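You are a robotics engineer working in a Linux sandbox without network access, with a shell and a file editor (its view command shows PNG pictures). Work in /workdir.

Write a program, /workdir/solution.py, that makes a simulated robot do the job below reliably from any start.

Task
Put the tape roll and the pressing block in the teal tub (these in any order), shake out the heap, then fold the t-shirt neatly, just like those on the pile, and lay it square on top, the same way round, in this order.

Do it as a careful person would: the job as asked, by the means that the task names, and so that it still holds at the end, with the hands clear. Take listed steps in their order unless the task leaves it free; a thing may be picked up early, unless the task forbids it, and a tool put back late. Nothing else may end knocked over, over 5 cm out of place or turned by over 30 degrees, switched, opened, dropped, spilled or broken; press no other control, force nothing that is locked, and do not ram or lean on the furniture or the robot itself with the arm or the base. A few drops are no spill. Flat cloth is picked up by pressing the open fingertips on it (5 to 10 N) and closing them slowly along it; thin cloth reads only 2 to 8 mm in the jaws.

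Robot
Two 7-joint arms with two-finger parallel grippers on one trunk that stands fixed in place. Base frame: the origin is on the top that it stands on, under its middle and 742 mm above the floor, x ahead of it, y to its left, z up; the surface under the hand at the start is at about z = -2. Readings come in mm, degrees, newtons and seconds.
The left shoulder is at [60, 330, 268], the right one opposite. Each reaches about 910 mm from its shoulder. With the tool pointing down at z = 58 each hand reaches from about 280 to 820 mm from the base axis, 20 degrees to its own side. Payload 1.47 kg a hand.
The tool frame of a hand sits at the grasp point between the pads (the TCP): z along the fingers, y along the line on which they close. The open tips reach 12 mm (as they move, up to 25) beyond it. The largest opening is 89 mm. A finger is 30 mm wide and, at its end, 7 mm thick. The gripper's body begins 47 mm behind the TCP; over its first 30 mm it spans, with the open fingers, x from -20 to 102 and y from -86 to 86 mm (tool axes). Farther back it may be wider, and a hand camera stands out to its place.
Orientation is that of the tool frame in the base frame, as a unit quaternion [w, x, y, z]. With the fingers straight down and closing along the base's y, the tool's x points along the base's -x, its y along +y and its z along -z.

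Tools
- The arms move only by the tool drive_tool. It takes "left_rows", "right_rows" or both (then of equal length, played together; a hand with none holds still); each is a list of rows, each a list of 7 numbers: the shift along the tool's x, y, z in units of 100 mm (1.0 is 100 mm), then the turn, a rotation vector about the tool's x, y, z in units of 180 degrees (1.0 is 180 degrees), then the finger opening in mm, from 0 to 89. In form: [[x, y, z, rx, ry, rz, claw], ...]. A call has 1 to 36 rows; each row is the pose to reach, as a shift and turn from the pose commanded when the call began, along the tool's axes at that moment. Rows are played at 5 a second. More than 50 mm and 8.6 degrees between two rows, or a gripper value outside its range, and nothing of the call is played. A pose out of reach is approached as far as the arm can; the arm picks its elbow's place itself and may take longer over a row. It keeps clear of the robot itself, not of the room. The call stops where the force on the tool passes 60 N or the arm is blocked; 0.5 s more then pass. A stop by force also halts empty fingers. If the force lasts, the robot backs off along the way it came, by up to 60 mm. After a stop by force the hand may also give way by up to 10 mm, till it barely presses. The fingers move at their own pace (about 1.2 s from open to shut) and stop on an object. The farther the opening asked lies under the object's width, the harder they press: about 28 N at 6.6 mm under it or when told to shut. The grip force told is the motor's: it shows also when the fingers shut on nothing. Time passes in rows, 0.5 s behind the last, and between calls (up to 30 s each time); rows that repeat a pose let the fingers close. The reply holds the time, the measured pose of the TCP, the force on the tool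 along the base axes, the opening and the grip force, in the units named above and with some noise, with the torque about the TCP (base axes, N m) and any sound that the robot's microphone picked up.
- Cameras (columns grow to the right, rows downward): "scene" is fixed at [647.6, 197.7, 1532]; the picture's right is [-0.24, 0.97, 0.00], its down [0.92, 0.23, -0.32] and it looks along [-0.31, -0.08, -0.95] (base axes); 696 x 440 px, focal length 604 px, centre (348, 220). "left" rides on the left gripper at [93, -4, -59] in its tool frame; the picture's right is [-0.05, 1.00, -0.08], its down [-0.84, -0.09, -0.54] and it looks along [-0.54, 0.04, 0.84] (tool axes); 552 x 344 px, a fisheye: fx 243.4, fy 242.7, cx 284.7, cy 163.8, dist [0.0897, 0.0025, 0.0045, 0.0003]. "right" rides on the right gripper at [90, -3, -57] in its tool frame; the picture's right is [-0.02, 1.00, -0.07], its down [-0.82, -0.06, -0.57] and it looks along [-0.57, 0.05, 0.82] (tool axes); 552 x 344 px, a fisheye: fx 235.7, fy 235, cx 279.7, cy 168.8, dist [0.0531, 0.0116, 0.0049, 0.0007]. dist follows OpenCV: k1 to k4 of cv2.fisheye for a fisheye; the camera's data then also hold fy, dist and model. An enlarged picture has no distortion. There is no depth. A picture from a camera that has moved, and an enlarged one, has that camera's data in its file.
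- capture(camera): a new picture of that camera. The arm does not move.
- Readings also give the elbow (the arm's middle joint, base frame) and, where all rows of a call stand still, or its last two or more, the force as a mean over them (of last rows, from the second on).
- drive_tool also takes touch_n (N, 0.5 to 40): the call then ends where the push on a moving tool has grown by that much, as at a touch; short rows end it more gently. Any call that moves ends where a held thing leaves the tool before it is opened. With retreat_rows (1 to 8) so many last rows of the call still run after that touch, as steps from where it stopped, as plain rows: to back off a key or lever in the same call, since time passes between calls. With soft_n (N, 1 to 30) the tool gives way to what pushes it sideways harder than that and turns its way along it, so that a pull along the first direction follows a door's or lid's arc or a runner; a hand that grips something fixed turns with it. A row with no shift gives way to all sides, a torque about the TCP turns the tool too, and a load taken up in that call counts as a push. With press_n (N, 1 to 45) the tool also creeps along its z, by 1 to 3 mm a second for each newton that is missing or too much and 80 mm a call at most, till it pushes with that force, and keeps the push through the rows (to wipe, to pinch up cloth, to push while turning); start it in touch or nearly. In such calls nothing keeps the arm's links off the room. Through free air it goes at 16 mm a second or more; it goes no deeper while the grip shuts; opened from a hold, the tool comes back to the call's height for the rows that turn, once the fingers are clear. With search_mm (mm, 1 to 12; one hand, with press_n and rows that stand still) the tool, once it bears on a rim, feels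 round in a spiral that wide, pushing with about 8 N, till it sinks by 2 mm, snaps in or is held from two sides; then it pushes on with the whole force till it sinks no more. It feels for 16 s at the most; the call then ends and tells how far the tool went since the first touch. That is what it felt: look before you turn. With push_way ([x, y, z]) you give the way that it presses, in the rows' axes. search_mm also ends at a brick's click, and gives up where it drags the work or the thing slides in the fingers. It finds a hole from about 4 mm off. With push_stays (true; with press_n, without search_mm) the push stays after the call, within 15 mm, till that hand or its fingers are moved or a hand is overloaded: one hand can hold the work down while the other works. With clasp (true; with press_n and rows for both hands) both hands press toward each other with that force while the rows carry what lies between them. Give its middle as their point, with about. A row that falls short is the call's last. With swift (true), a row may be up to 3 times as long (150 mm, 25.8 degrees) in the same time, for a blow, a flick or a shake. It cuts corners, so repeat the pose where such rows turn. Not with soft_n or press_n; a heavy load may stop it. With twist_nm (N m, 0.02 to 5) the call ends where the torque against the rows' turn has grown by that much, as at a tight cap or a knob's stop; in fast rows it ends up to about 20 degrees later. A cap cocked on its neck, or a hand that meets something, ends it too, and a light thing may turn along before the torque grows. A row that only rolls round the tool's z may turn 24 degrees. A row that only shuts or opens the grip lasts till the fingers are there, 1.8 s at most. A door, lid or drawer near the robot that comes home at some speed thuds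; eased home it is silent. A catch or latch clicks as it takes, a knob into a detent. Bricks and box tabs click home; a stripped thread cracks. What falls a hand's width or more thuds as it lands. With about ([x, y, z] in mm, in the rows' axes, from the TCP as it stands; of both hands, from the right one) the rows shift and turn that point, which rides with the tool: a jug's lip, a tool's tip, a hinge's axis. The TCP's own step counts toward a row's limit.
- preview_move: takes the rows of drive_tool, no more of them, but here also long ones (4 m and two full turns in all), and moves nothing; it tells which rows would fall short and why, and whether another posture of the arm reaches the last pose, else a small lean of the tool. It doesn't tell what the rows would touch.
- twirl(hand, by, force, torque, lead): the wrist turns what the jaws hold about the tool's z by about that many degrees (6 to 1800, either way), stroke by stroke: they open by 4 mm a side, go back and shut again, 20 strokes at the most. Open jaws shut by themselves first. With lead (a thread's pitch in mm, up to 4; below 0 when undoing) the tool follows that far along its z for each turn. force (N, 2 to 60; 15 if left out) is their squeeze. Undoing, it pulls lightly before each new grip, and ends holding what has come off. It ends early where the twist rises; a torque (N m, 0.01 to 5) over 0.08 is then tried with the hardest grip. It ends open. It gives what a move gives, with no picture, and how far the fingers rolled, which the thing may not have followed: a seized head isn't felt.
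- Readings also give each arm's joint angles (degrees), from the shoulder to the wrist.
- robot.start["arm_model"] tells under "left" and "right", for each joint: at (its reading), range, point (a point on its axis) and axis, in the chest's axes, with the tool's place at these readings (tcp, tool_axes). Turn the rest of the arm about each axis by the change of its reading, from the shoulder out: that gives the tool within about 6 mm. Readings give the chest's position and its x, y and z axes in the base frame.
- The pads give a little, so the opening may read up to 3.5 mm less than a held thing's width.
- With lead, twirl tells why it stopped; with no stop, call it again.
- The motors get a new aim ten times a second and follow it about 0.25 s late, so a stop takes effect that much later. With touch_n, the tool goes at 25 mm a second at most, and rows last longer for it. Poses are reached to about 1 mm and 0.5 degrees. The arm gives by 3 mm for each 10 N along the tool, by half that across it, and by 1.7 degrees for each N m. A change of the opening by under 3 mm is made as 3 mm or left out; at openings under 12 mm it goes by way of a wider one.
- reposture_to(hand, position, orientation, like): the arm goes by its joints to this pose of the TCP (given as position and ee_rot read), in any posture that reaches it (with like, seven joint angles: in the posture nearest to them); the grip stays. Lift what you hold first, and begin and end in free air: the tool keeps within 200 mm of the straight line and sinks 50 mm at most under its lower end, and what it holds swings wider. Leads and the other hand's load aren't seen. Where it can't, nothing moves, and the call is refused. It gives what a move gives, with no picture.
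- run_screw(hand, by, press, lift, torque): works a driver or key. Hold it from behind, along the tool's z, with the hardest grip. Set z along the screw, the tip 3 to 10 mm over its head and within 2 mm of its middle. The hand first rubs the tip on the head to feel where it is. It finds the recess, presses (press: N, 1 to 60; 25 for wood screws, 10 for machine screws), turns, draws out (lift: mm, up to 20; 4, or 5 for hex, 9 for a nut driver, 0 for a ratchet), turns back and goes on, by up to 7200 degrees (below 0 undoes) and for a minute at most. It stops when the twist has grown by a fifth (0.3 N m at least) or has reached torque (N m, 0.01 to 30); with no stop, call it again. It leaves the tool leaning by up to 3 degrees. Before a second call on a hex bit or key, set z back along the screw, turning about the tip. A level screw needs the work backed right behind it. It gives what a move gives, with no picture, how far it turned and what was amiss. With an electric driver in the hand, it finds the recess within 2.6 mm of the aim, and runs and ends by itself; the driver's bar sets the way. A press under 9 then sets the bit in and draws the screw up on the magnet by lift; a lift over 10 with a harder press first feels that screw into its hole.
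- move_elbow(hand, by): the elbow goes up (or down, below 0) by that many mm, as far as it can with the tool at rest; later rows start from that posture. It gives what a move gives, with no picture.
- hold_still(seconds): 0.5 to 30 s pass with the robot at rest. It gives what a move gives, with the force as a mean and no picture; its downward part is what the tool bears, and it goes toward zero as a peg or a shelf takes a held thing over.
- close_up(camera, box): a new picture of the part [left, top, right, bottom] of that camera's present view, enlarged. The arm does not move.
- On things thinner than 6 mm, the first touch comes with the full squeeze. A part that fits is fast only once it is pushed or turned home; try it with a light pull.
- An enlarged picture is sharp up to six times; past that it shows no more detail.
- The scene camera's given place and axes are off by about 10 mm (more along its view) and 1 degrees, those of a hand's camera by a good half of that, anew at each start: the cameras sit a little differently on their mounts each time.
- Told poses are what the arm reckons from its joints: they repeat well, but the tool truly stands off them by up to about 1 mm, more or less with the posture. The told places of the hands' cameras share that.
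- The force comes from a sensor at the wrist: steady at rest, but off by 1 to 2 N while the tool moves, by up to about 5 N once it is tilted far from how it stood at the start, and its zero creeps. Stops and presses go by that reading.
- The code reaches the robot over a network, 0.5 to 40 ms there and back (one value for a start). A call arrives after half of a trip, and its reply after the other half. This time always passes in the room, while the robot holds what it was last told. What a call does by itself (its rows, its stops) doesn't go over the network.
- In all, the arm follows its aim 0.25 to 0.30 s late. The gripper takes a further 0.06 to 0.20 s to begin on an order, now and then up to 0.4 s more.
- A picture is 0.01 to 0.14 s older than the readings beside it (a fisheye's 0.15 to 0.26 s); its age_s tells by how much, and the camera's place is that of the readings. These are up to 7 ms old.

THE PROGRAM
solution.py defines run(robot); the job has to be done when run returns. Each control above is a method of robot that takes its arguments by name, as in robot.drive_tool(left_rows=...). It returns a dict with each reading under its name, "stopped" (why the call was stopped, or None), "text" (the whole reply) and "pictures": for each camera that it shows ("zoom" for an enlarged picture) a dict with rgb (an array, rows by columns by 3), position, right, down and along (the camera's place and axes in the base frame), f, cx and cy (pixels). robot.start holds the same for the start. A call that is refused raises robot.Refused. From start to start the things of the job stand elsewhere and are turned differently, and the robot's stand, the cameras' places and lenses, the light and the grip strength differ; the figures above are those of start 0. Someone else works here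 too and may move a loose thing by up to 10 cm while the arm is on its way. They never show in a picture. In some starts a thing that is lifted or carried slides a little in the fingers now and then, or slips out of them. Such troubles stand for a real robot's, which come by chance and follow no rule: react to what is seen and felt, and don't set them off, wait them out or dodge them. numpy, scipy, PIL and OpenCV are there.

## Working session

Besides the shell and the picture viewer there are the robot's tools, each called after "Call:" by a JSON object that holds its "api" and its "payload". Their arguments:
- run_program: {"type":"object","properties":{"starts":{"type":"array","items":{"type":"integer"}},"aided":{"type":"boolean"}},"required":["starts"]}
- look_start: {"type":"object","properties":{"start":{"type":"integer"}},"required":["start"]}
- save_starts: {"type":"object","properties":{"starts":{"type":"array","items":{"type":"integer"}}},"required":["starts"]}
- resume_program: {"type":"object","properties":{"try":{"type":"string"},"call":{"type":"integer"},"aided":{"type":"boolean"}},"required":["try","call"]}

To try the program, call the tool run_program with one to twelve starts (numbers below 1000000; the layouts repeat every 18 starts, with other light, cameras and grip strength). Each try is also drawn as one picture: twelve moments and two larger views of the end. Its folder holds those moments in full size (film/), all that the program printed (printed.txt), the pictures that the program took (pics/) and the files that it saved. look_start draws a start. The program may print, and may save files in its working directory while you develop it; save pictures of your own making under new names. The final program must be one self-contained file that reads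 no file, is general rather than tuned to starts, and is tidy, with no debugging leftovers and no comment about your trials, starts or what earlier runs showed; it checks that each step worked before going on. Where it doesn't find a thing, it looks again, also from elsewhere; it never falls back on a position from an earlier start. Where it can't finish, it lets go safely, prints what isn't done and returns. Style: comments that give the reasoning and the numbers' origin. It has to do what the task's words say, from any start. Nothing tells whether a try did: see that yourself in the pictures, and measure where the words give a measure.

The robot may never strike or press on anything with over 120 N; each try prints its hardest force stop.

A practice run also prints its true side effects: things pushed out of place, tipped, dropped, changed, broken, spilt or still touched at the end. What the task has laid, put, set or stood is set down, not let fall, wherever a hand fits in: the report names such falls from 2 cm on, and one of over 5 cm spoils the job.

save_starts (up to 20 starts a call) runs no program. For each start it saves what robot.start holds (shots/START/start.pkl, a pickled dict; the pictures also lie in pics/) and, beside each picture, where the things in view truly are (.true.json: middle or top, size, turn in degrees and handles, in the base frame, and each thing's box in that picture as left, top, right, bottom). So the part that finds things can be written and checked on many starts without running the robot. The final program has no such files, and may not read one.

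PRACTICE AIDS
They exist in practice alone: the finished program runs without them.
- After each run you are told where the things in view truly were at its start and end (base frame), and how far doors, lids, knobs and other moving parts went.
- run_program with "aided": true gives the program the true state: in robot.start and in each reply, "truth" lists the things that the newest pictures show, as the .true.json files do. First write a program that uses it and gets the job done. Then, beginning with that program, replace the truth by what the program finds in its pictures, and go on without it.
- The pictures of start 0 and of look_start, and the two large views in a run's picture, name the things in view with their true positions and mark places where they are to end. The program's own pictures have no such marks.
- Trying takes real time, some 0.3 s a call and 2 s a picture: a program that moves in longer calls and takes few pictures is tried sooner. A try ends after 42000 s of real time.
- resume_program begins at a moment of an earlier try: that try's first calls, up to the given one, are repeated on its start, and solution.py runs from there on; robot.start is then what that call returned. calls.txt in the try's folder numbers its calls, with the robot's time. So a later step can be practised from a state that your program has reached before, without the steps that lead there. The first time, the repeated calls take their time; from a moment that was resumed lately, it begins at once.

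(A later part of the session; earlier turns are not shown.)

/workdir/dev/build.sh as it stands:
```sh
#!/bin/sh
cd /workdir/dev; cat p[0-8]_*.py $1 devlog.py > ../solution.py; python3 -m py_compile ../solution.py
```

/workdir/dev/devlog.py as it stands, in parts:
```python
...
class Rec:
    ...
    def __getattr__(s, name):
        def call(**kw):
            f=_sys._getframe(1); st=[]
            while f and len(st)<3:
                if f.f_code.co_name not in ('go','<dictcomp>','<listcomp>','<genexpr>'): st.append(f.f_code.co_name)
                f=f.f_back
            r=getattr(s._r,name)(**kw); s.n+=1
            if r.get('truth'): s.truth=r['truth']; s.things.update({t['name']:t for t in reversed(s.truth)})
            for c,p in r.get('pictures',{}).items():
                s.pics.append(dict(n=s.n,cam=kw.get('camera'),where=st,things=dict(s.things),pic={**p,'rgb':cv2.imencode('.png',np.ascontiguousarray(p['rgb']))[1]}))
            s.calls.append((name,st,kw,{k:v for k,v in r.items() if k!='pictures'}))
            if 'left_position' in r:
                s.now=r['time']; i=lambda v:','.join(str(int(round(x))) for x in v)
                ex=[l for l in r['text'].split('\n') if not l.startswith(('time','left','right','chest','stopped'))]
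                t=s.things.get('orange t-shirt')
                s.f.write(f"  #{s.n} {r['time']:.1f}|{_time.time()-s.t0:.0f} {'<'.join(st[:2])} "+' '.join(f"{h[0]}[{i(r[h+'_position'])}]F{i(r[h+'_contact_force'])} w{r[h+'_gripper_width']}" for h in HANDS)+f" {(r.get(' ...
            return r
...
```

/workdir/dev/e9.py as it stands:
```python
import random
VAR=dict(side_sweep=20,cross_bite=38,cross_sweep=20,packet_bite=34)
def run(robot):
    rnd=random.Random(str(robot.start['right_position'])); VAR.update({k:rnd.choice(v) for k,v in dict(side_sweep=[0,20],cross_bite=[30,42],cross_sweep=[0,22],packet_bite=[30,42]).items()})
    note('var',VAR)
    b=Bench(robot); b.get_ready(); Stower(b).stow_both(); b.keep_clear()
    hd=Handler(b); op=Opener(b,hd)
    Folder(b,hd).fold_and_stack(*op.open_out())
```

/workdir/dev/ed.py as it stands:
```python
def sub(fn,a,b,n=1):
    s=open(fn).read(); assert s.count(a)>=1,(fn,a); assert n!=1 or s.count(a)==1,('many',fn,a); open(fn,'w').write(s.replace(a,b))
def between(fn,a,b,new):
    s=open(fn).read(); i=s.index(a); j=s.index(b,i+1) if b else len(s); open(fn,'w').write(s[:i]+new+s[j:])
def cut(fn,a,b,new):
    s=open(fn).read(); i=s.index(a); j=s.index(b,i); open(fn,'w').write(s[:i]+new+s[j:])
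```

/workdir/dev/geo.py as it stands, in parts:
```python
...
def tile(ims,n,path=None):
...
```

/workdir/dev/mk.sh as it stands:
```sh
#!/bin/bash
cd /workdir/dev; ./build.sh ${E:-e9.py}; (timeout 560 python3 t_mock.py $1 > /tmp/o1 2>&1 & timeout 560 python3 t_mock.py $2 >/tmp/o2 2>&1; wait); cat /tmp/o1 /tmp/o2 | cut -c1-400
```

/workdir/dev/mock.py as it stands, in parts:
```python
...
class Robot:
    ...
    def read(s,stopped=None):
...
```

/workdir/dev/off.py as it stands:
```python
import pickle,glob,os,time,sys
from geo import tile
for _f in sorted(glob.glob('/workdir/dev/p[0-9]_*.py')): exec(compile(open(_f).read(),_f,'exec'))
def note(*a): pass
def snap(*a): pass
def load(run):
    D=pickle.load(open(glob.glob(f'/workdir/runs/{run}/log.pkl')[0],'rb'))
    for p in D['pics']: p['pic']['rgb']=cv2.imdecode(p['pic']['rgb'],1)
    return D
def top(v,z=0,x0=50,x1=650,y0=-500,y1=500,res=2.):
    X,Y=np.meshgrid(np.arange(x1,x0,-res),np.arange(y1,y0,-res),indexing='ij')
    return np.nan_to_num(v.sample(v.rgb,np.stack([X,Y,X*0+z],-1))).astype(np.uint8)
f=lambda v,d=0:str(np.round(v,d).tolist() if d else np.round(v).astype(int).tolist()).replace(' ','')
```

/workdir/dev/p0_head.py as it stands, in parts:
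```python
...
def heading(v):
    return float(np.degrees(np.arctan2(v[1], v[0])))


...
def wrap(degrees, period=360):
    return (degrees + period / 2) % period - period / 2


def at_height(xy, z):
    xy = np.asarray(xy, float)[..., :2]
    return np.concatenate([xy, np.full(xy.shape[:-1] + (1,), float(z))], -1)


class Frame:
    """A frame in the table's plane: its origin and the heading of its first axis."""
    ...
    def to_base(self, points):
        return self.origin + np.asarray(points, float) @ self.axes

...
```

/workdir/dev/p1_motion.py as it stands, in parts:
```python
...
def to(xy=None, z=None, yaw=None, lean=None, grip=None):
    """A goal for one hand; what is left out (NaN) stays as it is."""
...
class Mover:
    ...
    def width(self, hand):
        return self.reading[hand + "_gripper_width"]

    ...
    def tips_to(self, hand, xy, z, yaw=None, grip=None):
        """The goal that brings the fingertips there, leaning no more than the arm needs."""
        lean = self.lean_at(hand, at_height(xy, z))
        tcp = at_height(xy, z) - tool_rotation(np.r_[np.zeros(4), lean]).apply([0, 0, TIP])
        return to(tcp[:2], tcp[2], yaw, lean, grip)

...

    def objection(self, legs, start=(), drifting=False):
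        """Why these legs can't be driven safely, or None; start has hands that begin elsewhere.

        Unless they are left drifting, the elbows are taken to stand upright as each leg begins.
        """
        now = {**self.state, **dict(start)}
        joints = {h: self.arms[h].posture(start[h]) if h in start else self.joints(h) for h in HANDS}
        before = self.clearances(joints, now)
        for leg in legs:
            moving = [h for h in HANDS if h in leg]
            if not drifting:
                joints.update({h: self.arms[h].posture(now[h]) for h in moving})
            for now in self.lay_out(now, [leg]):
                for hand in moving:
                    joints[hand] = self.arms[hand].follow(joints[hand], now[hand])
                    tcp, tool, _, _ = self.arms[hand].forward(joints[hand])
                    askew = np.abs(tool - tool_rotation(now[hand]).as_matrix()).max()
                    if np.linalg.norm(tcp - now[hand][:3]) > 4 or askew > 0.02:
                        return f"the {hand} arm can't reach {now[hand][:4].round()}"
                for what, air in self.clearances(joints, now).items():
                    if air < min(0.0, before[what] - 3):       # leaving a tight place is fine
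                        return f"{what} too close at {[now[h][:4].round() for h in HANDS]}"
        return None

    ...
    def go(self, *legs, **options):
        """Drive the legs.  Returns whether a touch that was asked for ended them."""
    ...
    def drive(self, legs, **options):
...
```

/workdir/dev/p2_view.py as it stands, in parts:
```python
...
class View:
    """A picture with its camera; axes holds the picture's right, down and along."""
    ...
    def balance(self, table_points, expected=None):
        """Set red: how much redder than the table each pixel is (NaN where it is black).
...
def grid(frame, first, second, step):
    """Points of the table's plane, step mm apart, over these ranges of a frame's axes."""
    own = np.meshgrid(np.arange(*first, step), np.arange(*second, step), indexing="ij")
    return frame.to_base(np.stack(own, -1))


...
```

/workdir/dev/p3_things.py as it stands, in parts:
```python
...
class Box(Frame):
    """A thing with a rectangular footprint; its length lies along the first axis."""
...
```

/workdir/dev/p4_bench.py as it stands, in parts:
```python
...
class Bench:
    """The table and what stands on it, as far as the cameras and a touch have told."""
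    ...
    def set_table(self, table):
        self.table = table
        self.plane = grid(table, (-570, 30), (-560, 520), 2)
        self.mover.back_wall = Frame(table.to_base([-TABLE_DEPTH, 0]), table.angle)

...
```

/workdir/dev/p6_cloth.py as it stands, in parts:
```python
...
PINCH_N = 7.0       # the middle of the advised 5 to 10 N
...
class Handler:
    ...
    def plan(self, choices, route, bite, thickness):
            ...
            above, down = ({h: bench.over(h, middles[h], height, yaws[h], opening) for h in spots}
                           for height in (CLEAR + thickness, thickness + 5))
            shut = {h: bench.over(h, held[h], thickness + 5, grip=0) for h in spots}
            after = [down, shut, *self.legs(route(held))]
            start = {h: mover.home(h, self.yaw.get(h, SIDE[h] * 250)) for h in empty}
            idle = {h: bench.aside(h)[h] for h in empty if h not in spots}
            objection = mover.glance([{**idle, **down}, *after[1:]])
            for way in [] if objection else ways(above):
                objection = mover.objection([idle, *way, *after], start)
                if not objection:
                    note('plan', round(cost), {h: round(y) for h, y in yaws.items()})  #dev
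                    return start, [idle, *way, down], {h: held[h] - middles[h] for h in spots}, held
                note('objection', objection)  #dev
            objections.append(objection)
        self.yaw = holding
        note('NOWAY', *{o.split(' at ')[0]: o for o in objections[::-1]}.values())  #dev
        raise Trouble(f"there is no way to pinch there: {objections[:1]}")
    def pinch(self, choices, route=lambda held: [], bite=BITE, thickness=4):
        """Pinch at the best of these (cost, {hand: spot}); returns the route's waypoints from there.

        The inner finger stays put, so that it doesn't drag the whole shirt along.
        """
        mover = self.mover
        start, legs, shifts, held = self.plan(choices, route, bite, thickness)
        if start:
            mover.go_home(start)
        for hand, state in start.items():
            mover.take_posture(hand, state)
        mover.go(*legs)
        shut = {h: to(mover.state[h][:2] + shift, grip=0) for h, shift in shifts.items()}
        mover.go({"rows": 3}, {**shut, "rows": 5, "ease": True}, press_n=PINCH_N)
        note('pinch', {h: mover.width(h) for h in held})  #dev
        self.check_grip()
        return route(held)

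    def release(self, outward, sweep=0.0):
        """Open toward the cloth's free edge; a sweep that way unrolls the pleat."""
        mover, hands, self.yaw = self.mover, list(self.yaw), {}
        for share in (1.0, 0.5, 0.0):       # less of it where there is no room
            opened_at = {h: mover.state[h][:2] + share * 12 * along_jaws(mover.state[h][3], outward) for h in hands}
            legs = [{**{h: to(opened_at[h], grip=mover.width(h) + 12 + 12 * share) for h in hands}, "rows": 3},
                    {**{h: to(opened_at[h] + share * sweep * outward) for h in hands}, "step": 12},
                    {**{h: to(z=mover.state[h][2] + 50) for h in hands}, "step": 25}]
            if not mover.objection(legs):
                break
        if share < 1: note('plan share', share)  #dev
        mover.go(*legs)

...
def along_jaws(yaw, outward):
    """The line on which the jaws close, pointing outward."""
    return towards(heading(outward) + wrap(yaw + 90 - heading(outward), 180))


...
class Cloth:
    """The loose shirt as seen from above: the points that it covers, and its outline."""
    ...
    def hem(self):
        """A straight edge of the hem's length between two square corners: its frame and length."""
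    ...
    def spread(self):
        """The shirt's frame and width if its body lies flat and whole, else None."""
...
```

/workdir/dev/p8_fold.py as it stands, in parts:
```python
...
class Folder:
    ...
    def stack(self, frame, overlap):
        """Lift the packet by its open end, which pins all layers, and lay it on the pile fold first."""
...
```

View /tmp/a.png

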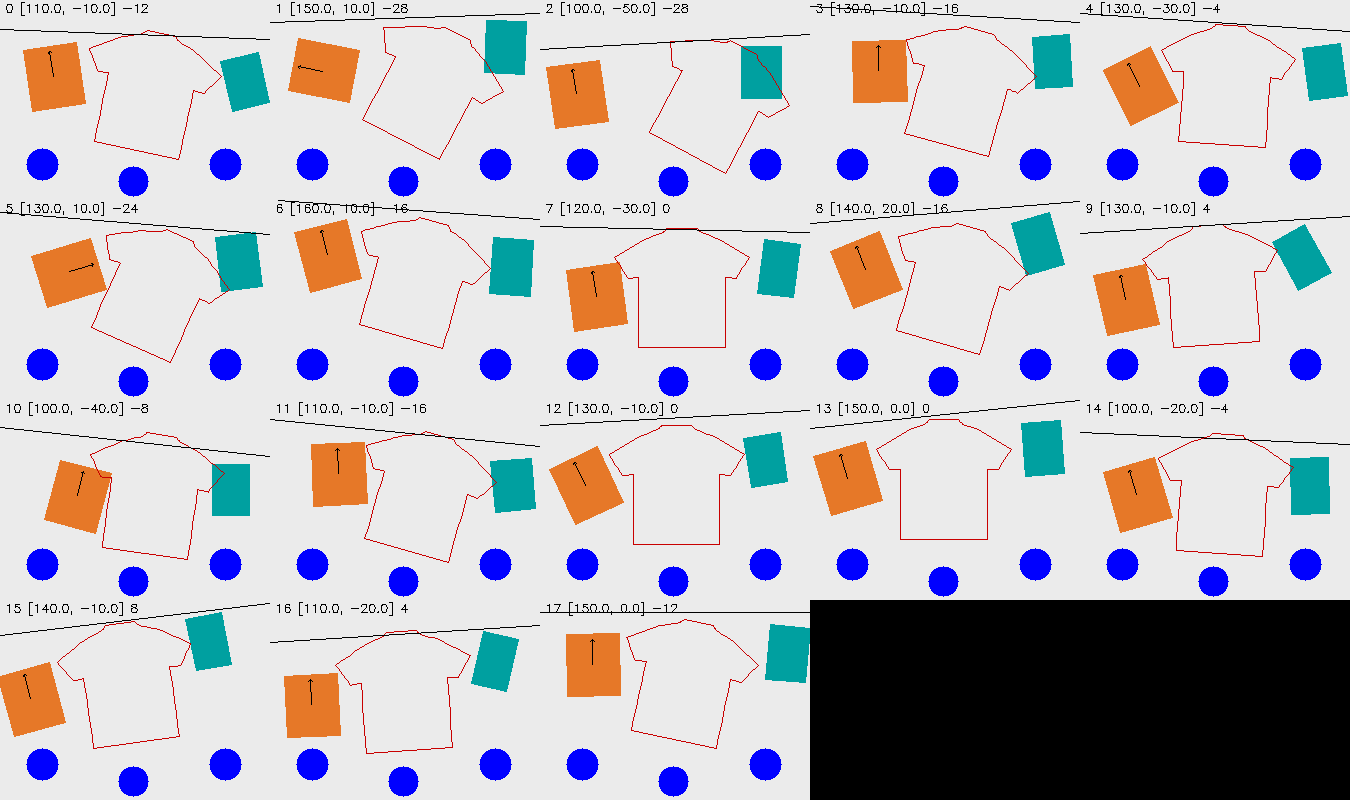

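```bash
cd /workdir/dev; python3 - <<'EOF'
from ed import *
sub('p1_motion.py',"def objection(self, legs, start=(), drifting=False):","def objection(self, legs, start=(), drifting=False, margin=0.0):")
sub('p1_motion.py',"if air < min(0.0, before[what] - 3):       #","if air < min(margin, before[what] - 3):    #")
sub('p6_cloth.py',"mover.objection([idle, *way, *after], start)","mover.objection([idle, *way, *after], start, margin=2.0)")
cut('p6_cloth.py',"        for share in (1.0, 0.5, 0.0):","        if share < 1","""        for share, leaning in product((1.0, 0.5, 0.0), (True, False)):      # less of it where there is no room
            legs = [{"rows": 3}, {"step": 12}, {"step": 25}]
            for hand in hands:
                state = mover.state[hand]
                shift = share * 12 * along_jaws(state[3], outward)
                legs[0][hand] = to(state[:2] + shift, grip=mover.width(hand) + 12 + 12 * share)
                shift = shift + share * sweep * outward
                legs[1][hand] = to(state[:2] + shift)
                tips = mover.tips(hand) + np.r_[shift, 50]
                legs[2][hand] = mover.tips_to(hand, tips, tips[2]) if leaning else to(z=state[2] + 50)
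            if not mover.objection(legs):
                break
""")
sub('p6_cloth.py',"""        mover.go({"rows": 3}, {**shut, "rows": 5, "ease": True}, press_n=PINCH_N)""","""        mover.drive([{"rows": 3}, {**shut, "rows": 5, "ease": True}], press_n=PINCH_N)""")
EOF
./mk.sh "4 2" "9 12"
python3 - <<'EOF'
exec(open('/workdir/dev/off.py').read())
for r in ('010_start24','010_start26','010_start28'):
    D=load(r); print(r,[(p['n'],p['cam'],p['where'][1][:8]) for p in D['pics'] if p['n']>110])
EOF
```

```text
4 cpu 4 t 212 cloth 117 [130. -20.] -4.0 0 0{-190} 1{276} 1{-265} 2{266,-274} 18{266,-104} 7{176,-184} 37{176,-184} 7{177,-183} 2{266,-274} 2{265,-275}
2 cpu 5 t 205 cloth 111 [110. -10.] 4.0 33 2{191} 1{-272} 1{279} 2{273,-267} 174{94,-126} 7{183,-177} share0.0 37{-176,184} 32{184,-166} 2{274,-266} 2{274,-266}
9 cpu 5 t 211 cloth 115 [120.   0.] 0.0 24 1{-170} 2{280} 2{-284} 2{274,-266} 184{100,-130} 7{184,-176} 18{-180,170} 37{180,-180} 2{270,-270} 2{270,-270}
12 cpu 4 t 211 cloth 115 [140.   0.] 0.0 0 2{191} 1{-274} 1{280} 2{273,-267} 9{270,-90} 7{183,-177} 32{-180,170} 22{179,-181} 2{270,-270} 2{270,-270}
010_start24 [(123, 'left', 'overview'), (124, 'right', 'overview'), (141, 'left', 'overview'), (142, 'right', 'overview'), (156, 'left', 'overview'), (157, 'right', 'overview'), (171, 'left', 'overview'), (172, 'right', 'overview')]
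010_start26 [(113, 'right', 'take_sle'), (126, 'left', 'overview'), (127, 'right', 'overview'), (144, 'left', 'overview'), (145, 'right', 'overview'), (159, 'left', 'overview'), (160, 'right', 'overview')]
010_start28 [(114, 'left', 'take_low'), (121, 'left', 'take_sle'), (122, 'right', 'take_sle'), (123, 'scene', 'run'), (126, 'left', 'take_sle'), (139, 'left', 'overview'), (140, 'right', 'overview'), (157, 'left', 'overview'), (158, 'right', 'overview'), (160, 'left', 'overview'), (161, 'right', 'overview'), (178, 'left', 'overview'), (179, 'right', 'overview')]
```

```bash
cd /workdir/dev; cat >> off.py <<'EOF'
def fake_bench(D,k):
    L=pickle.load(open('/workdir/dev/layouts.pkl','rb')); k%=18
    b=Bench.__new__(Bench); b.mover=type('M',(),{})(); b.set_table(Frame(L[k][0],L[k][1])); T=L[k][2]; b.level=-3
    t=T['teal tub']; b.tub=Box(t['top'],wrap(t['yaw']+90,180),np.array(t['size'][::-1])+10,41)
    t=T['folded orange t-shirt']; c=np.array(t['corners']); b.pile=Box(t['centre'],{1:79,5:-73,10:-15}.get(k,heading(c[2]-c[3])-90),(222,192),46)
    return b
def vw(b,p): return View(p['pic']).balance(at_height(grid(b.table,(-600,-10),(-450,450),8),b.level))
def draw(im,pts,col,x1=650,y1=500,res=2.,closed=False):
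    P=np.stack([(y1-np.asarray(pts)[...,1])/res,(x1-np.asarray(pts)[...,0])/res],-1).round().astype(np.int32); cv2.polylines(im,[P],closed,col,1)
EOF
python3 - <<'EOF'
exec(open('/workdir/dev/off.py').read())
def note(*a): print('   ',*[f(x) if isinstance(x,(np.ndarray,float)) else x for x in a])
ims=[]
for r,k in (('010_start24',24),('010_start26',26),('010_start28',28)):
    D=load(r); b=fake_bench(D,k); P=[p for p in D['pics'] if p['n']>110 and p['where'][1]=='overview' and p['n']!=160 and p['n']!=161 or p['n'] in(159,160) and k==26]
    for a,c in list(zip(P[::2],P[1::2]))[:3]:
        V=[vw(b,a),vw(b,c)]; print(r,a['n']); C=Cloth(b,V); h=C.hem(); s=C.spread(); print('  ->',h and (f(h[0].origin),round(h[0].angle),round(h[1])),bool(s),C.shows_print)
        im=top(V[0],0,0,650,-400,300,1.8).copy(); kw=dict(y1=300,res=1.8); draw(im,C.outline,(0,255,0),**kw)
        if h: draw(im,h[0].to_base([[40,h[1]/2],[0,h[1]/2],[0,-h[1]/2],[40,-h[1]/2]]),(0,0,255),**kw)
        ims.append(im)
tile(ims,3,'/tmp/a.png')
EOF
```

```text
010_start24 123
    cloth 94268 40
    spread [556,-115] 174 300 [308,290] 2 1 [-24,-1,0,-45]
  -> ('[546,-115]', 176, 308) False False
010_start24 141
    cloth 136548 6924
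    spread [158,22] -17 425 [310,311] 1 1 [32,19,17,32]
  -> ('[164,24]', -16, 307) True True
010_start24 156
    cloth 85528 24
  -> None False False
010_start26 126
    cloth 100804 8
    spread [598,-60] 182 308 [324,309] 2 0 [-47,-1,8,-18]
  -> ('[588,-56]', 185, 312) False False
010_start26 144
    cloth 133168 32
    spread [167,9] -12 406 [306,307] 1 1 [43,24,21,37]
  -> ('[173,7]', -10, 304) True False
010_start26 159
    cloth 97568 24
  -> None False False
010_start28 139
    cloth 104184 52
    spread [486,-105] 177 315 [318,302] 3 2 [-9,-3,6,0]
  -> ('[479,-108]', 173, 316) False False
010_start28 157
    cloth 114808 5264
    spread [113,0] -17 393 [277,289] 1 1 [39,17,17,39]
  -> ('[117,3]', -16, 282) False True
010_start28 178
    cloth 106260 5000
    spread [98,1] -17 379 [284,291] 1 12 [44,25,15,41]
  -> ('[111,13]', -14, 287) False True
```

View /tmp/a.png

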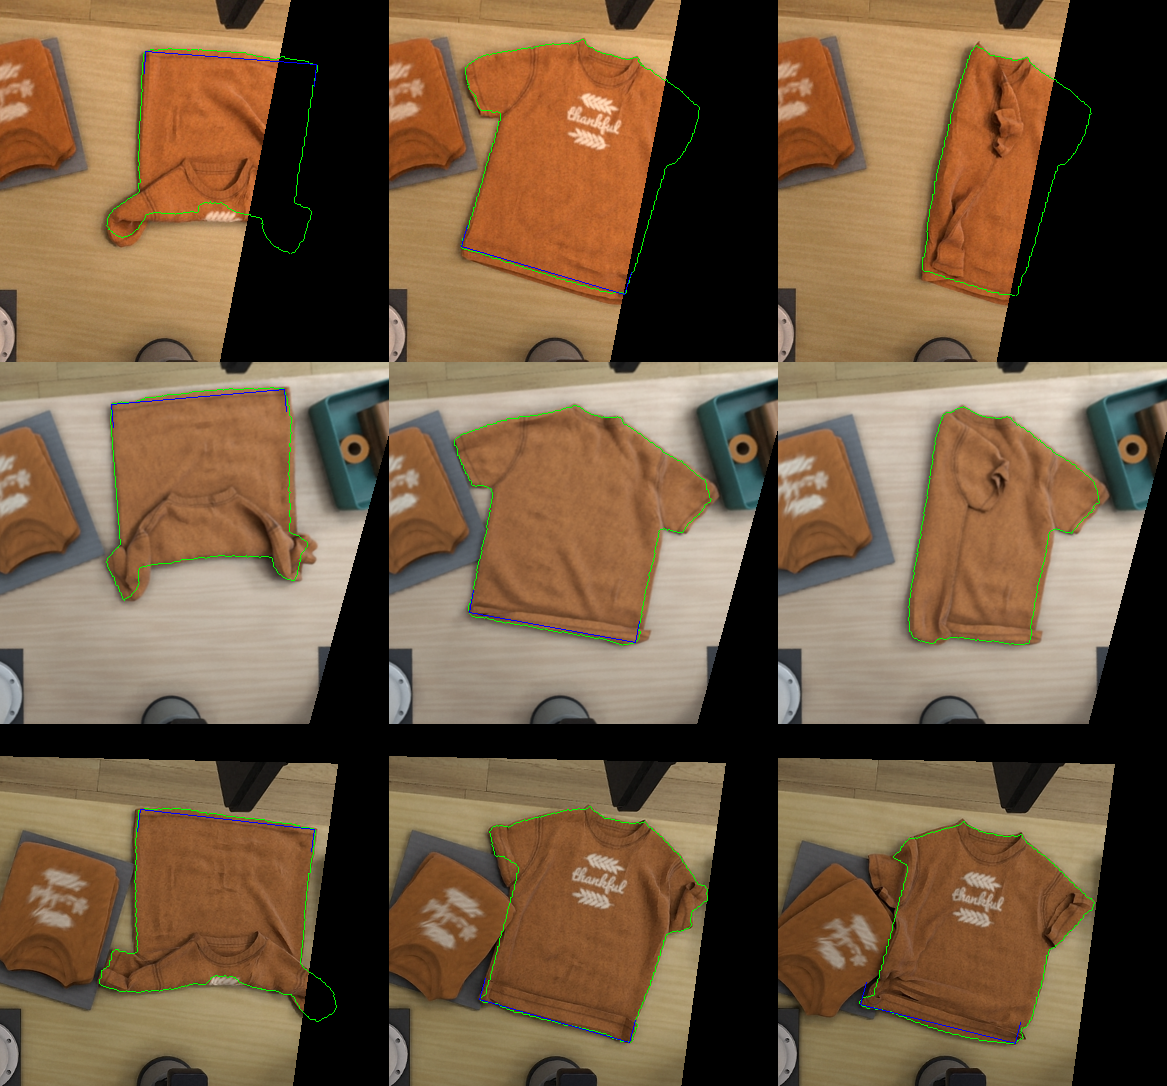

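```bash
cd /workdir/dev; python3 - <<'EOF'
from ed import *
sub('devlog.py',"            r=getattr(s._r,name)(**kw); s.n+=1\n","            if _time.time()-s.t0>LIMIT: raise RuntimeError('dev time cap')\n            r=getattr(s._r,name)(**kw); s.n+=1\n")
sub('e9.py',"import random\n","import random\nLIMIT=5400\n")
EOF
./build.sh e9.py
```

```text
(no output)
```

Call:
{"api": "run_program", "payload": {"starts": [18,20,21,22,24,25,26,27,28,30,31,32], "aided": true}}

```text
start 18: the program ran to its end; ended at 549 s after 249 calls; force stops 0; side effects: none; picture: runs/013_start18/film.png
truly, at the start (base frame, mm): tape roll middle [441.0, -259.0, 7.0], turned -97.0 degrees; teal tub top [356.0, -401.0, 2.0], turned 103.0 degrees; pressing block middle [417.0, -55.0, 16.0], turned -136.0 degrees; orange t-shirt middle [263.0, -34.0, 33.0], its own corners (two of the hem, then the upper outer ends) [[272.0, 9.0, -1.0], [290.0, -42.0, 0.0], [268.0, -150.0, -1.0], [207.0, 7.0, -1.0]], the middle of its top edge [261.0, -64.0, 55.0], 18% lying open; folded orange t-shirt middle [376.0, 289.0, 36.0]; folded orange t-shirt middle [371.0, 282.0, 16.0]; shirt board middle [372.0, 283.0, 2.0], turned 97.0 degrees
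truly, at the end (base frame, mm): tape roll middle [352.0, -377.0, 11.0], turned -96.0 degrees; teal tub top [356.0, -402.0, 2.0], turned 103.0 degrees; pressing block middle [364.0, -431.0, 20.0], turned -166.0 degrees; orange t-shirt middle [313.0, -24.0, 11.0], its own corners (two of the hem, then the upper outer ends) [[197.0, -42.0, 10.0], [210.0, 33.0, 17.0], [343.0, 26.0, 8.0], [296.0, -43.0, 11.0]], the middle of its top edge [225.0, -8.0, 5.0], 28% lying open; folded orange t-shirt middle [376.0, 289.0, 36.0]; teal tub middle [356.0, -402.0, 17.0], turned 103.0 degrees; folded orange t-shirt middle [371.0, 282.0, 16.0]; shirt board middle [372.0, 283.0, 2.0], turned 97.0 degrees; tea towel middle [99.0, -528.0, 19.0], its own corners [[-15.0, -524.0, 3.0], [90.0, -603.0, 4.0], [219.0, -510.0, 3.0], [-12.0, -435.0, 15.0]], 26% lying open; towel basket middle [86.0, -553.0, 25.0], turned -2.0 degrees; shirt basket middle [121.0, 562.0, 25.0], turned 0.0 degrees
= self.robot.capture(camera=hand)["pictures"][hand]
              ~~~~~~~~~~~~~~~~~~^^^^^^^^^^^^^
  File "solution.py", line 1599, in call
    if _time.time()-s.t0>LIMIT: raise RuntimeError('dev time cap')
                                ^^^^^^^^^^^^^^^^^^^^^^^^^^^^^^^^^^
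RuntimeError: dev time cap

start 20: the program ran to its end; ended at 417 s after 216 calls; force stops 0; side effects: none; picture: runs/013_start20/film.png
truly, at the start (base frame, mm): tape roll middle [453.0, -254.0, 5.0], turned -119.0 degrees; teal tub top [431.0, -385.0, -1.0], turned 103.0 degrees; pressing block middle [465.0, 2.0, 13.0], turned 56.0 degrees; orange t-shirt middle [286.0, -79.0, 27.0], its own corners (two of the hem, then the upper outer ends) [[365.0, -70.0, -3.0], [294.0, -83.0, -3.0], [232.0, 17.0, -4.0], [345.0, -153.0, -4.0]], the middle of its top edge [202.0, -61.0, 0.0], 20% lying open; folded orange t-shirt middle [367.0, 304.0, 33.0]; folded orange t-shirt middle [362.0, 297.0, 13.0]; shirt board middle [363.0, 297.0, -1.0], turned 97.0 degrees
truly, at the end (base frame, mm): tape roll middle [426.0, -357.0, 9.0], turned -120.0 degrees; teal tub top [432.0, -387.0, -1.0], turned 103.0 degrees; pressing block middle [440.0, -415.0, 17.0], turned 13.0 degrees; orange t-shirt middle [341.0, -20.0, -1.0], its own corners (two of the hem, then the upper outer ends) [[97.0, -155.0, 3.0], [135.0, 158.0, 7.0], [476.0, 191.0, 8.0], [451.0, -182.0, 10.0]], the middle of its top edge [539.0, -43.0, -3.0], 97% lying open; folded orange t-shirt middle [362.0, 297.0, 13.0]; folded orange t-shirt middle [367.0, 304.0, 33.0]; shirt board middle [363.0, 297.0, -1.0], turned 97.0 degrees; shirt basket middle [113.0, 535.0, 23.0], turned 2.0 degrees; teal tub middle [432.0, -387.0, 15.0], turned 103.0 degrees; tea towel middle [176.0, -566.0, 17.0], its own corners [[55.0, -572.0, 0.0], [174.0, -625.0, 0.0], [268.0, -528.0, 0.0], [102.0, -458.0, 27.0]], 29% lying open
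Trying again to open out the shirt: there is no cloth in the jaws
^^^^^^^^^^^^^^^^^^^^^^^^^^^^^^^^^^^^^^^^^^^^^^^^^^^^^^^^^^^
        **options)
        ^^^^^^^^^^
  File "solution.py", line 1599, in call
    if _time.time()-s.t0>LIMIT: raise RuntimeError('dev time cap')
                                ^^^^^^^^^^^^^^^^^^^^^^^^^^^^^^^^^^
RuntimeError: dev time cap

start 21: the program ran to its end; ended at 445 s after 211 calls; force stops 0; side effects: none; picture: runs/013_start21/film.png
truly, at the start (base frame, mm): tape roll middle [518.0, -248.0, 1.0], turned -103.0 degrees; teal tub top [430.0, -391.0, -4.0], turned 94.0 degrees; pressing block middle [512.0, -47.0, 11.0], turned -175.0 degrees; orange t-shirt middle [332.0, -97.0, 26.0], its own corners (two of the hem, then the upper outer ends) [[322.0, -140.0, -7.0], [305.0, -89.0, -7.0], [329.0, 19.0, -7.0], [387.0, -140.0, -7.0]], the middle of its top edge [334.0, -67.0, 48.0], 18% lying open; folded orange t-shirt middle [397.0, 234.0, 30.0]; folded orange t-shirt middle [391.0, 228.0, 10.0]; shirt board middle [392.0, 228.0, -4.0], turned 90.0 degrees; shirt basket middle [216.0, 518.0, 17.0], turned -3.0 degrees
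truly, at the end (base frame, mm): tape roll middle [430.0, -365.0, 5.0], turned -102.0 degrees; teal tub top [430.0, -394.0, -4.0], turned 93.0 degrees; pressing block middle [434.0, -421.0, 15.0], turned -177.0 degrees; orange t-shirt middle [320.0, -110.0, 4.0], its own corners (two of the hem, then the upper outer ends) [[196.0, -24.0, 9.0], [198.0, 7.0, 5.0], [343.0, -197.0, -3.0], [314.0, -142.0, 2.0]], the middle of its top edge [294.0, -232.0, 3.0], 37% lying open; folded orange t-shirt middle [400.0, 213.0, 30.0]; folded orange t-shirt middle [393.0, 208.0, 10.0]; shirt board middle [393.0, 207.0, -4.0], turned 84.0 degrees
~~~~~~~~~^^^^^^^^^^^^^^^^^^^^^^^^^^^^^^^^^
  File "solution.py", line 1093, in plan
    raise Trouble(f"there is no way to pinch there: {objections[:1]}")
<run_path>.Trouble: there is no way to pinch there: ['arms too close at [array([254.,  52.,  37., 228.]), array([ 179.,  -80.,   37., -132.])]']

start 22: the program ran to its end; ended at 586 s after 260 calls; force stops 0; side effects: none; picture: runs/013_start22/film.png
truly, at the start (base frame, mm): tape roll middle [475.0, -214.0, 6.0], turned -74.0 degrees; teal tub top [393.0, -401.0, 0.0], turned 98.0 degrees; pressing block middle [485.0, -22.0, 14.0], turned 128.0 degrees; orange t-shirt middle [301.0, -42.0, 31.0], its own corners (two of the hem, then the upper outer ends) [[292.0, -85.0, -3.0], [275.0, -34.0, -2.0], [298.0, 74.0, -3.0], [357.0, -84.0, -3.0]], the middle of its top edge [303.0, -12.0, 52.0], 18% lying open; folded orange t-shirt middle [342.0, 267.0, 33.0]; folded orange t-shirt middle [340.0, 259.0, 13.0]; shirt board middle [340.0, 259.0, 0.0], turned 115.0 degrees; shirt basket middle [210.0, 569.0, 25.0], turned -6.0 degrees; teal tub middle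 [393.0, -401.0, 16.0], turned 98.0 degrees
truly, at the end (base frame, mm): tape roll middle [391.0, -376.0, 10.0], turned -74.0 degrees; teal tub top [393.0, -403.0, 0.0], turned 98.0 degrees; pressing block middle [397.0, -433.0, 18.0], turned -172.0 degrees; orange t-shirt middle [298.0, -33.0, 9.0], its own corners (two of the hem, then the upper outer ends) [[209.0, -58.0, 3.0], [208.0, 36.0, 12.0], [285.0, -43.0, 5.0], [272.0, -49.0, 1.0]], the middle of its top edge [193.0, -17.0, 2.0], 29% lying open; folded orange t-shirt middle [339.0, 254.0, 33.0]; folded orange t-shirt middle [336.0, 246.0, 13.0]; shirt board middle [336.0, 246.0, 0.0], turned 111.0 degrees
Trying again at the tub: stopped in row 3 (right hand): the held thing left the tool; the commanded pose is now the measured one
ces, route, bite, thickness)
                                ~~~~~~~~~^^^^^^^^^^^^^^^^^^^^^^^^^^^^^^^^^
  File "solution.py", line 1093, in plan
    raise Trouble(f"there is no way to pinch there: {objections[:1]}")
<run_path>.Trouble: there is no way to pinch there: ["a wrist can't turn that far"]

start 24: the program ran to its end; ended at 494 s after 234 calls; force stops 0; side effects: none; picture: runs/013_start24/film.png
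truly, at the start (base frame, mm): tape roll middle [500.0, -257.0, 10.0], turned -81.0 degrees; teal tub top [411.0, -389.0, 4.0], turned 86.0 degrees; pressing block middle [497.0, -100.0, 18.0], turned -2.0 degrees; orange t-shirt middle [329.0, -72.0, 32.0], its own corners (two of the hem, then the upper outer ends) [[408.0, -73.0, 1.0], [336.0, -76.0, 1.0], [287.0, 30.0, 1.0], [378.0, -152.0, 1.0]], the middle of its top edge [247.0, -43.0, 5.0], 20% lying open; folded orange t-shirt middle [454.0, 275.0, 37.0]; folded orange t-shirt middle [450.0, 267.0, 18.0]; shirt board middle [450.0, 268.0, 4.0], turned 102.0 degrees; teal tub middle [411.0, -389.0, 20.0], turned 86.0 degrees
truly, at the end (base frame, mm): tape roll middle [414.0, -361.0, 14.0], turned -81.0 degrees; teal tub top [411.0, -391.0, 4.0], turned 86.0 degrees; pressing block middle [399.0, -419.0, 22.0], turned -4.0 degrees; orange t-shirt middle [317.0, -27.0, 14.0], its own corners (two of the hem, then the upper outer ends) [[193.0, -45.0, 8.0], [216.0, 54.0, 10.0], [299.0, -32.0, 8.0], [380.0, -112.0, 34.0]], the middle of its top edge [224.0, -23.0, 30.0], 29% lying open; folded orange t-shirt middle [454.0, 275.0, 37.0]; folded orange t-shirt middle [450.0, 267.0, 18.0]; shirt board middle [450.0, 268.0, 4.0], turned 102.0 degrees
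Trying again at the tub: stopped in row 3 (right hand): the held thing left the tool; the commanded pose is now the measured one
ces, route, bite, thickness)
                                ~~~~~~~~~^^^^^^^^^^^^^^^^^^^^^^^^^^^^^^^^^
  File "solution.py", line 1093, in plan
    raise Trouble(f"there is no way to pinch there: {objections[:1]}")
<run_path>.Trouble: there is no way to pinch there: ["a wrist can't turn that far"]

start 25: the program ran to its end; ended at 530 s after 232 calls; force stops 0; side effects: none; picture: runs/013_start25/film.png
truly, at the start (base frame, mm): tape roll middle [442.0, -202.0, 8.0], turned -79.0 degrees; teal tub top [404.0, -379.0, 1.0], turned 83.0 degrees; pressing block middle [466.0, -18.0, 14.0], turned 155.0 degrees; orange t-shirt middle [279.0, -13.0, 32.0], its own corners (two of the hem, then the upper outer ends) [[287.0, 31.0, -1.0], [306.0, -20.0, -1.0], [286.0, -128.0, -2.0], [222.0, 28.0, -2.0]], the middle of its top edge [278.0, -42.0, 54.0], 18% lying open; folded orange t-shirt middle [305.0, 280.0, 35.0]; folded orange t-shirt middle [300.0, 273.0, 15.0]; shirt board middle [301.0, 274.0, 1.0], turned 97.0 degrees
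truly, at the end (base frame, mm): tape roll middle [408.0, -351.0, 12.0], turned -79.0 degrees; teal tub top [404.0, -382.0, 1.0], turned 83.0 degrees; pressing block middle [402.0, -406.0, 18.0], turned 173.0 degrees; orange t-shirt middle [315.0, -18.0, 9.0], its own corners (two of the hem, then the upper outer ends) [[201.0, -39.0, 11.0], [208.0, 31.0, 15.0], [300.0, -46.0, 20.0], [316.0, -88.0, 5.0]], the middle of its top edge [217.0, -23.0, 9.0], 29% lying open; folded orange t-shirt middle [305.0, 280.0, 35.0]; folded orange t-shirt middle [300.0, 273.0, 15.0]
ces, route, bite, thickness)
                                ~~~~~~~~~^^^^^^^^^^^^^^^^^^^^^^^^^^^^^^^^^
  File "solution.py", line 1093, in plan
    raise Trouble(f"there is no way to pinch there: {objections[:1]}")
<run_path>.Trouble: there is no way to pinch there: ["a wrist can't turn that far"]

start 26: the program ran to its end; ended at 546 s after 261 calls; force stops 0; side effects: none; picture: runs/013_start26/film.png
truly, at the start (base frame, mm): tape roll middle [564.0, -183.0, 10.0], turned -78.0 degrees; teal tub top [494.0, -338.0, 4.0], turned 106.0 degrees; pressing block middle [534.0, -84.0, 19.0], turned -113.0 degrees; orange t-shirt middle [351.0, -20.0, 31.0], its own corners (two of the hem, then the upper outer ends) [[419.0, -11.0, 1.0], [354.0, -28.0, 1.0], [264.0, 25.0, 1.0], [405.0, -99.0, 1.0]], the middle of its top edge [251.0, -21.0, 5.0], 20% lying open; folded orange t-shirt middle [400.0, 282.0, 37.0]; folded orange t-shirt middle [397.0, 274.0, 18.0]; shirt board middle [397.0, 275.0, 4.0], turned 111.0 degrees
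truly, at the end (base frame, mm): tape roll middle [488.0, -314.0, 15.0], turned -79.0 degrees; teal tub top [495.0, -343.0, 4.0], turned 106.0 degrees; pressing block middle [505.0, -373.0, 23.0], turned -165.0 degrees; orange t-shirt middle [362.0, -31.0, 8.0], its own corners (two of the hem, then the upper outer ends) [[136.0, -32.0, 9.0], [154.0, 49.0, 18.0], [448.0, -78.0, 8.0], [476.0, -77.0, 6.0]], the middle of its top edge [561.0, -61.0, 1.0], 55% lying open; folded orange t-shirt middle [399.0, 257.0, 37.0]; folded orange t-shirt middle [396.0, 249.0, 18.0]; shirt board middle [396.0, 248.0, 4.0], turned 106.0 degrees; teal tub middle [495.0, -343.0, 21.0], turned 106.0 degrees
Trying again at the tub: the fingers came down on something
.as_quat(), 1).tolist())
        ^^^^^^^^^^^^^^^^^^^^^^^^^^^^^^^^^^^^^^^^^^^^^^^^^^^^^^^^^^^^^^^^
  File "solution.py", line 1599, in call
    if _time.time()-s.t0>LIMIT: raise RuntimeError('dev time cap')
                                ^^^^^^^^^^^^^^^^^^^^^^^^^^^^^^^^^^
RuntimeError: dev time cap

start 27: the program ran to its end; ended at 549 s after 244 calls; force stops 0; side effects: child tee is still touched; picture: runs/013_start27/film.png
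truly, at the start (base frame, mm): tape roll middle [445.0, -121.0, 6.0], turned -76.0 degrees; teal tub top [444.0, -317.0, 0.0], turned 119.0 degrees; pressing block middle [502.0, 6.0, 15.0], turned 92.0 degrees; orange t-shirt middle [298.0, -1.0, 28.0], its own corners (two of the hem, then the upper outer ends) [[278.0, 50.0, -2.0], [321.0, 3.0, -2.0], [303.0, -92.0, -3.0], [246.0, 91.0, -3.0]], the middle of its top edge [311.0, -64.0, 16.0], 17% lying open; folded orange t-shirt middle [294.0, 317.0, 34.0]; folded orange t-shirt middle [290.0, 310.0, 14.0]; shirt board middle [290.0, 310.0, 0.0], turned 102.0 degrees; shirt basket middle [92.0, 586.0, 23.0], turned 7.0 degrees
truly, at the end (base frame, mm): tape roll middle [436.0, -297.0, 11.0], turned -76.0 degrees; teal tub top [446.0, -320.0, 0.0], turned 119.0 degrees; pressing block middle [462.0, -345.0, 19.0], turned -151.0 degrees; orange t-shirt middle [338.0, 26.0, 5.0], its own corners (two of the hem, then the upper outer ends) [[116.0, -21.0, 13.0], [127.0, 48.0, 25.0], [477.0, 57.0, 12.0], [437.0, 39.0, 28.0]], the middle of its top edge [527.0, 39.0, 6.0], 51% lying open; folded orange t-shirt middle [290.0, 310.0, 14.0]; shirt board middle [290.0, 310.0, 0.0], turned 102.0 degrees; folded orange t-shirt middle [294.0, 317.0, 34.0]; teal tub middle [446.0, -320.0, 17.0], turned 119.0 degrees
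                 ~~~~~~~~~~~~~~~~~~^^^^^^^^^^^^^^^^^^^^^^^^^^^^^^
  File "solution.py", line 1110, in pinch
    self.check_grip()
    ~~~~~~~~~~~~~~~^^
  File "solution.py", line 1049, in check_grip
    raise Trouble("there is no cloth in the jaws")
<run_path>.Trouble: there is no cloth in the jaws

start 28: the program ran to its end; ended at 401 s after 201 calls; force stops 0; side effects: child tee is still touched; picture: runs/013_start28/film.png
truly, at the start (base frame, mm): tape roll middle [383.0, -216.0, 5.0], turned -123.0 degrees; teal tub top [328.0, -351.0, -2.0], turned 90.0 degrees; pressing block middle [390.0, -104.0, 12.0], turned 174.0 degrees; orange t-shirt middle [221.0, -76.0, 26.0], its own corners (two of the hem, then the upper outer ends) [[300.0, -79.0, -4.0], [227.0, -81.0, -4.0], [182.0, 27.0, -4.0], [268.0, -158.0, -4.0]], the middle of its top edge [140.0, -45.0, 0.0], 20% lying open; folded orange t-shirt middle [307.0, 203.0, 32.0]; folded orange t-shirt middle [299.0, 199.0, 12.0]; shirt board middle [300.0, 199.0, -2.0], turned 73.0 degrees; teal tub middle [328.0, -351.0, 14.0], turned 90.0 degrees
truly, at the end (base frame, mm): tape roll middle [329.0, -325.0, 8.0], turned -124.0 degrees; teal tub top [328.0, -354.0, -2.0], turned 90.0 degrees; pressing block middle [320.0, -381.0, 16.0], turned -180.0 degrees; orange t-shirt middle [362.0, -85.0, 239.0], its own corners (two of the hem, then the upper outer ends) [[346.0, -223.0, 363.0], [300.0, -147.0, 96.0], [371.0, 22.0, 359.0], [355.0, -45.0, 252.0]], the middle of its top edge [357.0, -12.0, 321.0], 19% lying open; folded orange t-shirt middle [307.0, 203.0, 32.0]; teal tub middle [328.0, -354.0, 14.0], turned 90.0 degrees; folded orange t-shirt middle [299.0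, 199.0, 12.0]; shirt board middle [300.0, 199.0, -2.0], turned 73.0 degrees
Trying again to open out the shirt: stopped in row 20 (left hand): the held thing left the tool; the commanded pose is now the measured one
Trying again to open out the shirt: stopped in row 20 (left hand): the held thing left the tool; the commanded pose is now the measured one
^^^^^^^^^^^^^^^^^^^^^^^^^^^^^^^^^^^^^^^^^^^^^^^^^^^^^^^^^^^
        **options)
        ^^^^^^^^^^
  File "solution.py", line 1599, in call
    if _time.time()-s.t0>LIMIT: raise RuntimeError('dev time cap')
                                ^^^^^^^^^^^^^^^^^^^^^^^^^^^^^^^^^^
RuntimeError: dev time cap

start 30: the program ran to its end; ended at 547 s after 243 calls; force stops 0; side effects: none; picture: runs/013_start30/film.png
truly, at the start (base frame, mm): tape roll middle [551.0, -131.0, 7.0], turned -83.0 degrees; teal tub top [436.0, -331.0, 1.0], turned 99.0 degrees; pressing block middle [495.0, 33.0, 15.0], turned -58.0 degrees; orange t-shirt middle [333.0, -33.0, 30.0], its own corners (two of the hem, then the upper outer ends) [[313.0, 25.0, -2.0], [338.0, -15.0, -2.0], [336.0, -130.0, -2.0], [264.0, 34.0, -2.0]], the middle of its top edge [335.0, -82.0, 26.0], 18% lying open; folded orange t-shirt middle [345.0, 318.0, 34.0]; folded orange t-shirt middle [342.0, 310.0, 14.0]; shirt board middle [342.0, 311.0, 1.0], turned 114.0 degrees; shirt basket middle [126.0, 581.0, 26.0], turned 4.0 degrees; teal tub middle [436.0, -331.0, 16.0], turned 99.0 degrees
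truly, at the end (base frame, mm): tape roll middle [434.0, -303.0, 11.0], turned -84.0 degrees; teal tub top [436.0, -332.0, 1.0], turned 99.0 degrees; pressing block middle [441.0, -358.0, 18.0], turned 8.0 degrees; orange t-shirt middle [311.0, 3.0, 9.0], its own corners (two of the hem, then the upper outer ends) [[207.0, -32.0, 8.0], [200.0, 45.0, 9.0], [291.0, -2.0, 2.0], [311.0, -68.0, 6.0]], the middle of its top edge [268.0, 6.0, 24.0], 27% lying open; folded orange t-shirt middle [347.0, 293.0, 34.0]; folded orange t-shirt middle [344.0, 286.0, 14.0]
ces, route, bite, thickness)
                                ~~~~~~~~~^^^^^^^^^^^^^^^^^^^^^^^^^^^^^^^^^
  File "solution.py", line 1093, in plan
    raise Trouble(f"there is no way to pinch there: {objections[:1]}")
<run_path>.Trouble: there is no way to pinch there: ["a wrist can't turn that far"]

start 31: the program ran to its end; ended at 473 s after 220 calls; force stops 0; side effects: none; picture: runs/013_start31/film.png
truly, at the start (base frame, mm): tape roll middle [529.0, -162.0, 7.0], turned -61.0 degrees; teal tub top [477.0, -357.0, 2.0], turned 95.0 degrees; pressing block middle [517.0, -60.0, 14.0], turned 66.0 degrees; orange t-shirt middle [345.0, -19.0, 27.0], its own corners (two of the hem, then the upper outer ends) [[339.0, -63.0, -1.0], [311.0, -16.0, -1.0], [329.0, 98.0, -1.0], [417.0, -95.0, -1.0]], the middle of its top edge [350.0, 25.0, 31.0], 21% lying open; folded orange t-shirt middle [371.0, 348.0, 35.0]; folded orange t-shirt middle [367.0, 341.0, 15.0]; shirt board middle [367.0, 341.0, 1.0], turned 105.0 degrees
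truly, at the end (base frame, mm): tape roll middle [474.0, -332.0, 11.0], turned -62.0 degrees; teal tub top [477.0, -361.0, 2.0], turned 95.0 degrees; pressing block middle [478.0, -392.0, 19.0], turned 4.0 degrees; orange t-shirt middle [308.0, 11.0, 11.0], its own corners (two of the hem, then the upper outer ends) [[203.0, -36.0, 10.0], [204.0, 51.0, 11.0], [272.0, 22.0, 2.0], [298.0, -31.0, 8.0]], the middle of its top edge [211.0, 14.0, 8.0], 28% lying open; folded orange t-shirt middle [371.0, 348.0, 35.0]
ces, route, bite, thickness)
                                ~~~~~~~~~^^^^^^^^^^^^^^^^^^^^^^^^^^^^^^^^^
  File "solution.py", line 1093, in plan
    raise Trouble(f"there is no way to pinch there: {objections[:1]}")
<run_path>.Trouble: there is no way to pinch there: ["a wrist can't turn that far"]

start 32: the program ran to its end; ended at 572 s after 229 calls; force stops 0; side effects: none; picture: runs/013_start32/film.png
truly, at the start (base frame, mm): tape roll middle [422.0, -203.0, 5.0], turned -93.0 degrees; teal tub top [343.0, -346.0, 0.0], turned 91.0 degrees; pressing block middle [417.0, -55.0, 13.0], turned -103.0 degrees; orange t-shirt middle [251.0, -26.0, 26.0], its own corners (two of the hem, then the upper outer ends) [[175.0, -54.0, -3.0], [257.0, -62.0, -3.0], [223.0, -103.0, 49.0], [188.0, 38.0, -3.0]], the middle of its top edge [355.0, -58.0, -1.0], 20% lying open; folded orange t-shirt middle [312.0, 277.0, 34.0]; folded orange t-shirt middle [309.0, 269.0, 14.0]; shirt board middle [309.0, 270.0, 0.0], turned 105.0 degrees; teal tub middle [343.0, -346.0, 16.0], turned 91.0 degrees
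truly, at the end (base frame, mm): tape roll middle [343.0, -324.0, 9.0], turned -93.0 degrees; teal tub top [343.0, -350.0, 0.0], turned 90.0 degrees; pressing block middle [343.0, -381.0, 17.0], turned -179.0 degrees; orange t-shirt middle [244.0, -22.0, 24.0], its own corners (two of the hem, then the upper outer ends) [[175.0, -55.0, -3.0], [254.0, -60.0, -3.0], [223.0, -99.0, 51.0], [183.0, 38.0, -3.0]], the middle of its top edge [347.0, -52.0, -1.0], 20% lying open; folded orange t-shirt middle [312.0, 277.0, 34.0]; folded orange t-shirt middle [309.0, 269.0, 14.0]; shirt board middle [309.0, 270.0, 0.0], turned 105.0 degrees; teal tub middle [343.0, -350.0, 16.0], turned 90.0 degrees
Trying again to open out the shirt: there is no cloth in the jaws
Trying again to open out the shirt: there is no cloth in the jaws
Trying again to open out the shirt: there is no cloth in the jaws
Trying again to open out the shirt: there is no cloth in the jaws
Trying again to open out the shirt: there is no cloth in the jaws
Trying again to open out the shirt: there is no cloth in the jaws
Trying again to open out the shirt: there is no cloth in the jaws
Trying again to open out the shirt: there is no cloth in the jaws
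Trying again to open out the shirt: there is no cloth in the jaws
Trying again to open out the shirt: there is no cloth in the jaws
Trying again to open out the shirt: there is no cloth in the jaws
Trying again to open out the shirt: there is no cloth in the jaws
~~~^^^
  File "solution.py", line 1585, in run
    Folder(b,hd).fold_and_stack(*op.open_out())
                                 ~~~~~~~~~~~^^
  File "solution.py", line 1436, in open_out
    raise Trouble("the shirt does not come to lie flat")
<run_path>.Trouble: the shirt does not come to lie flat
```

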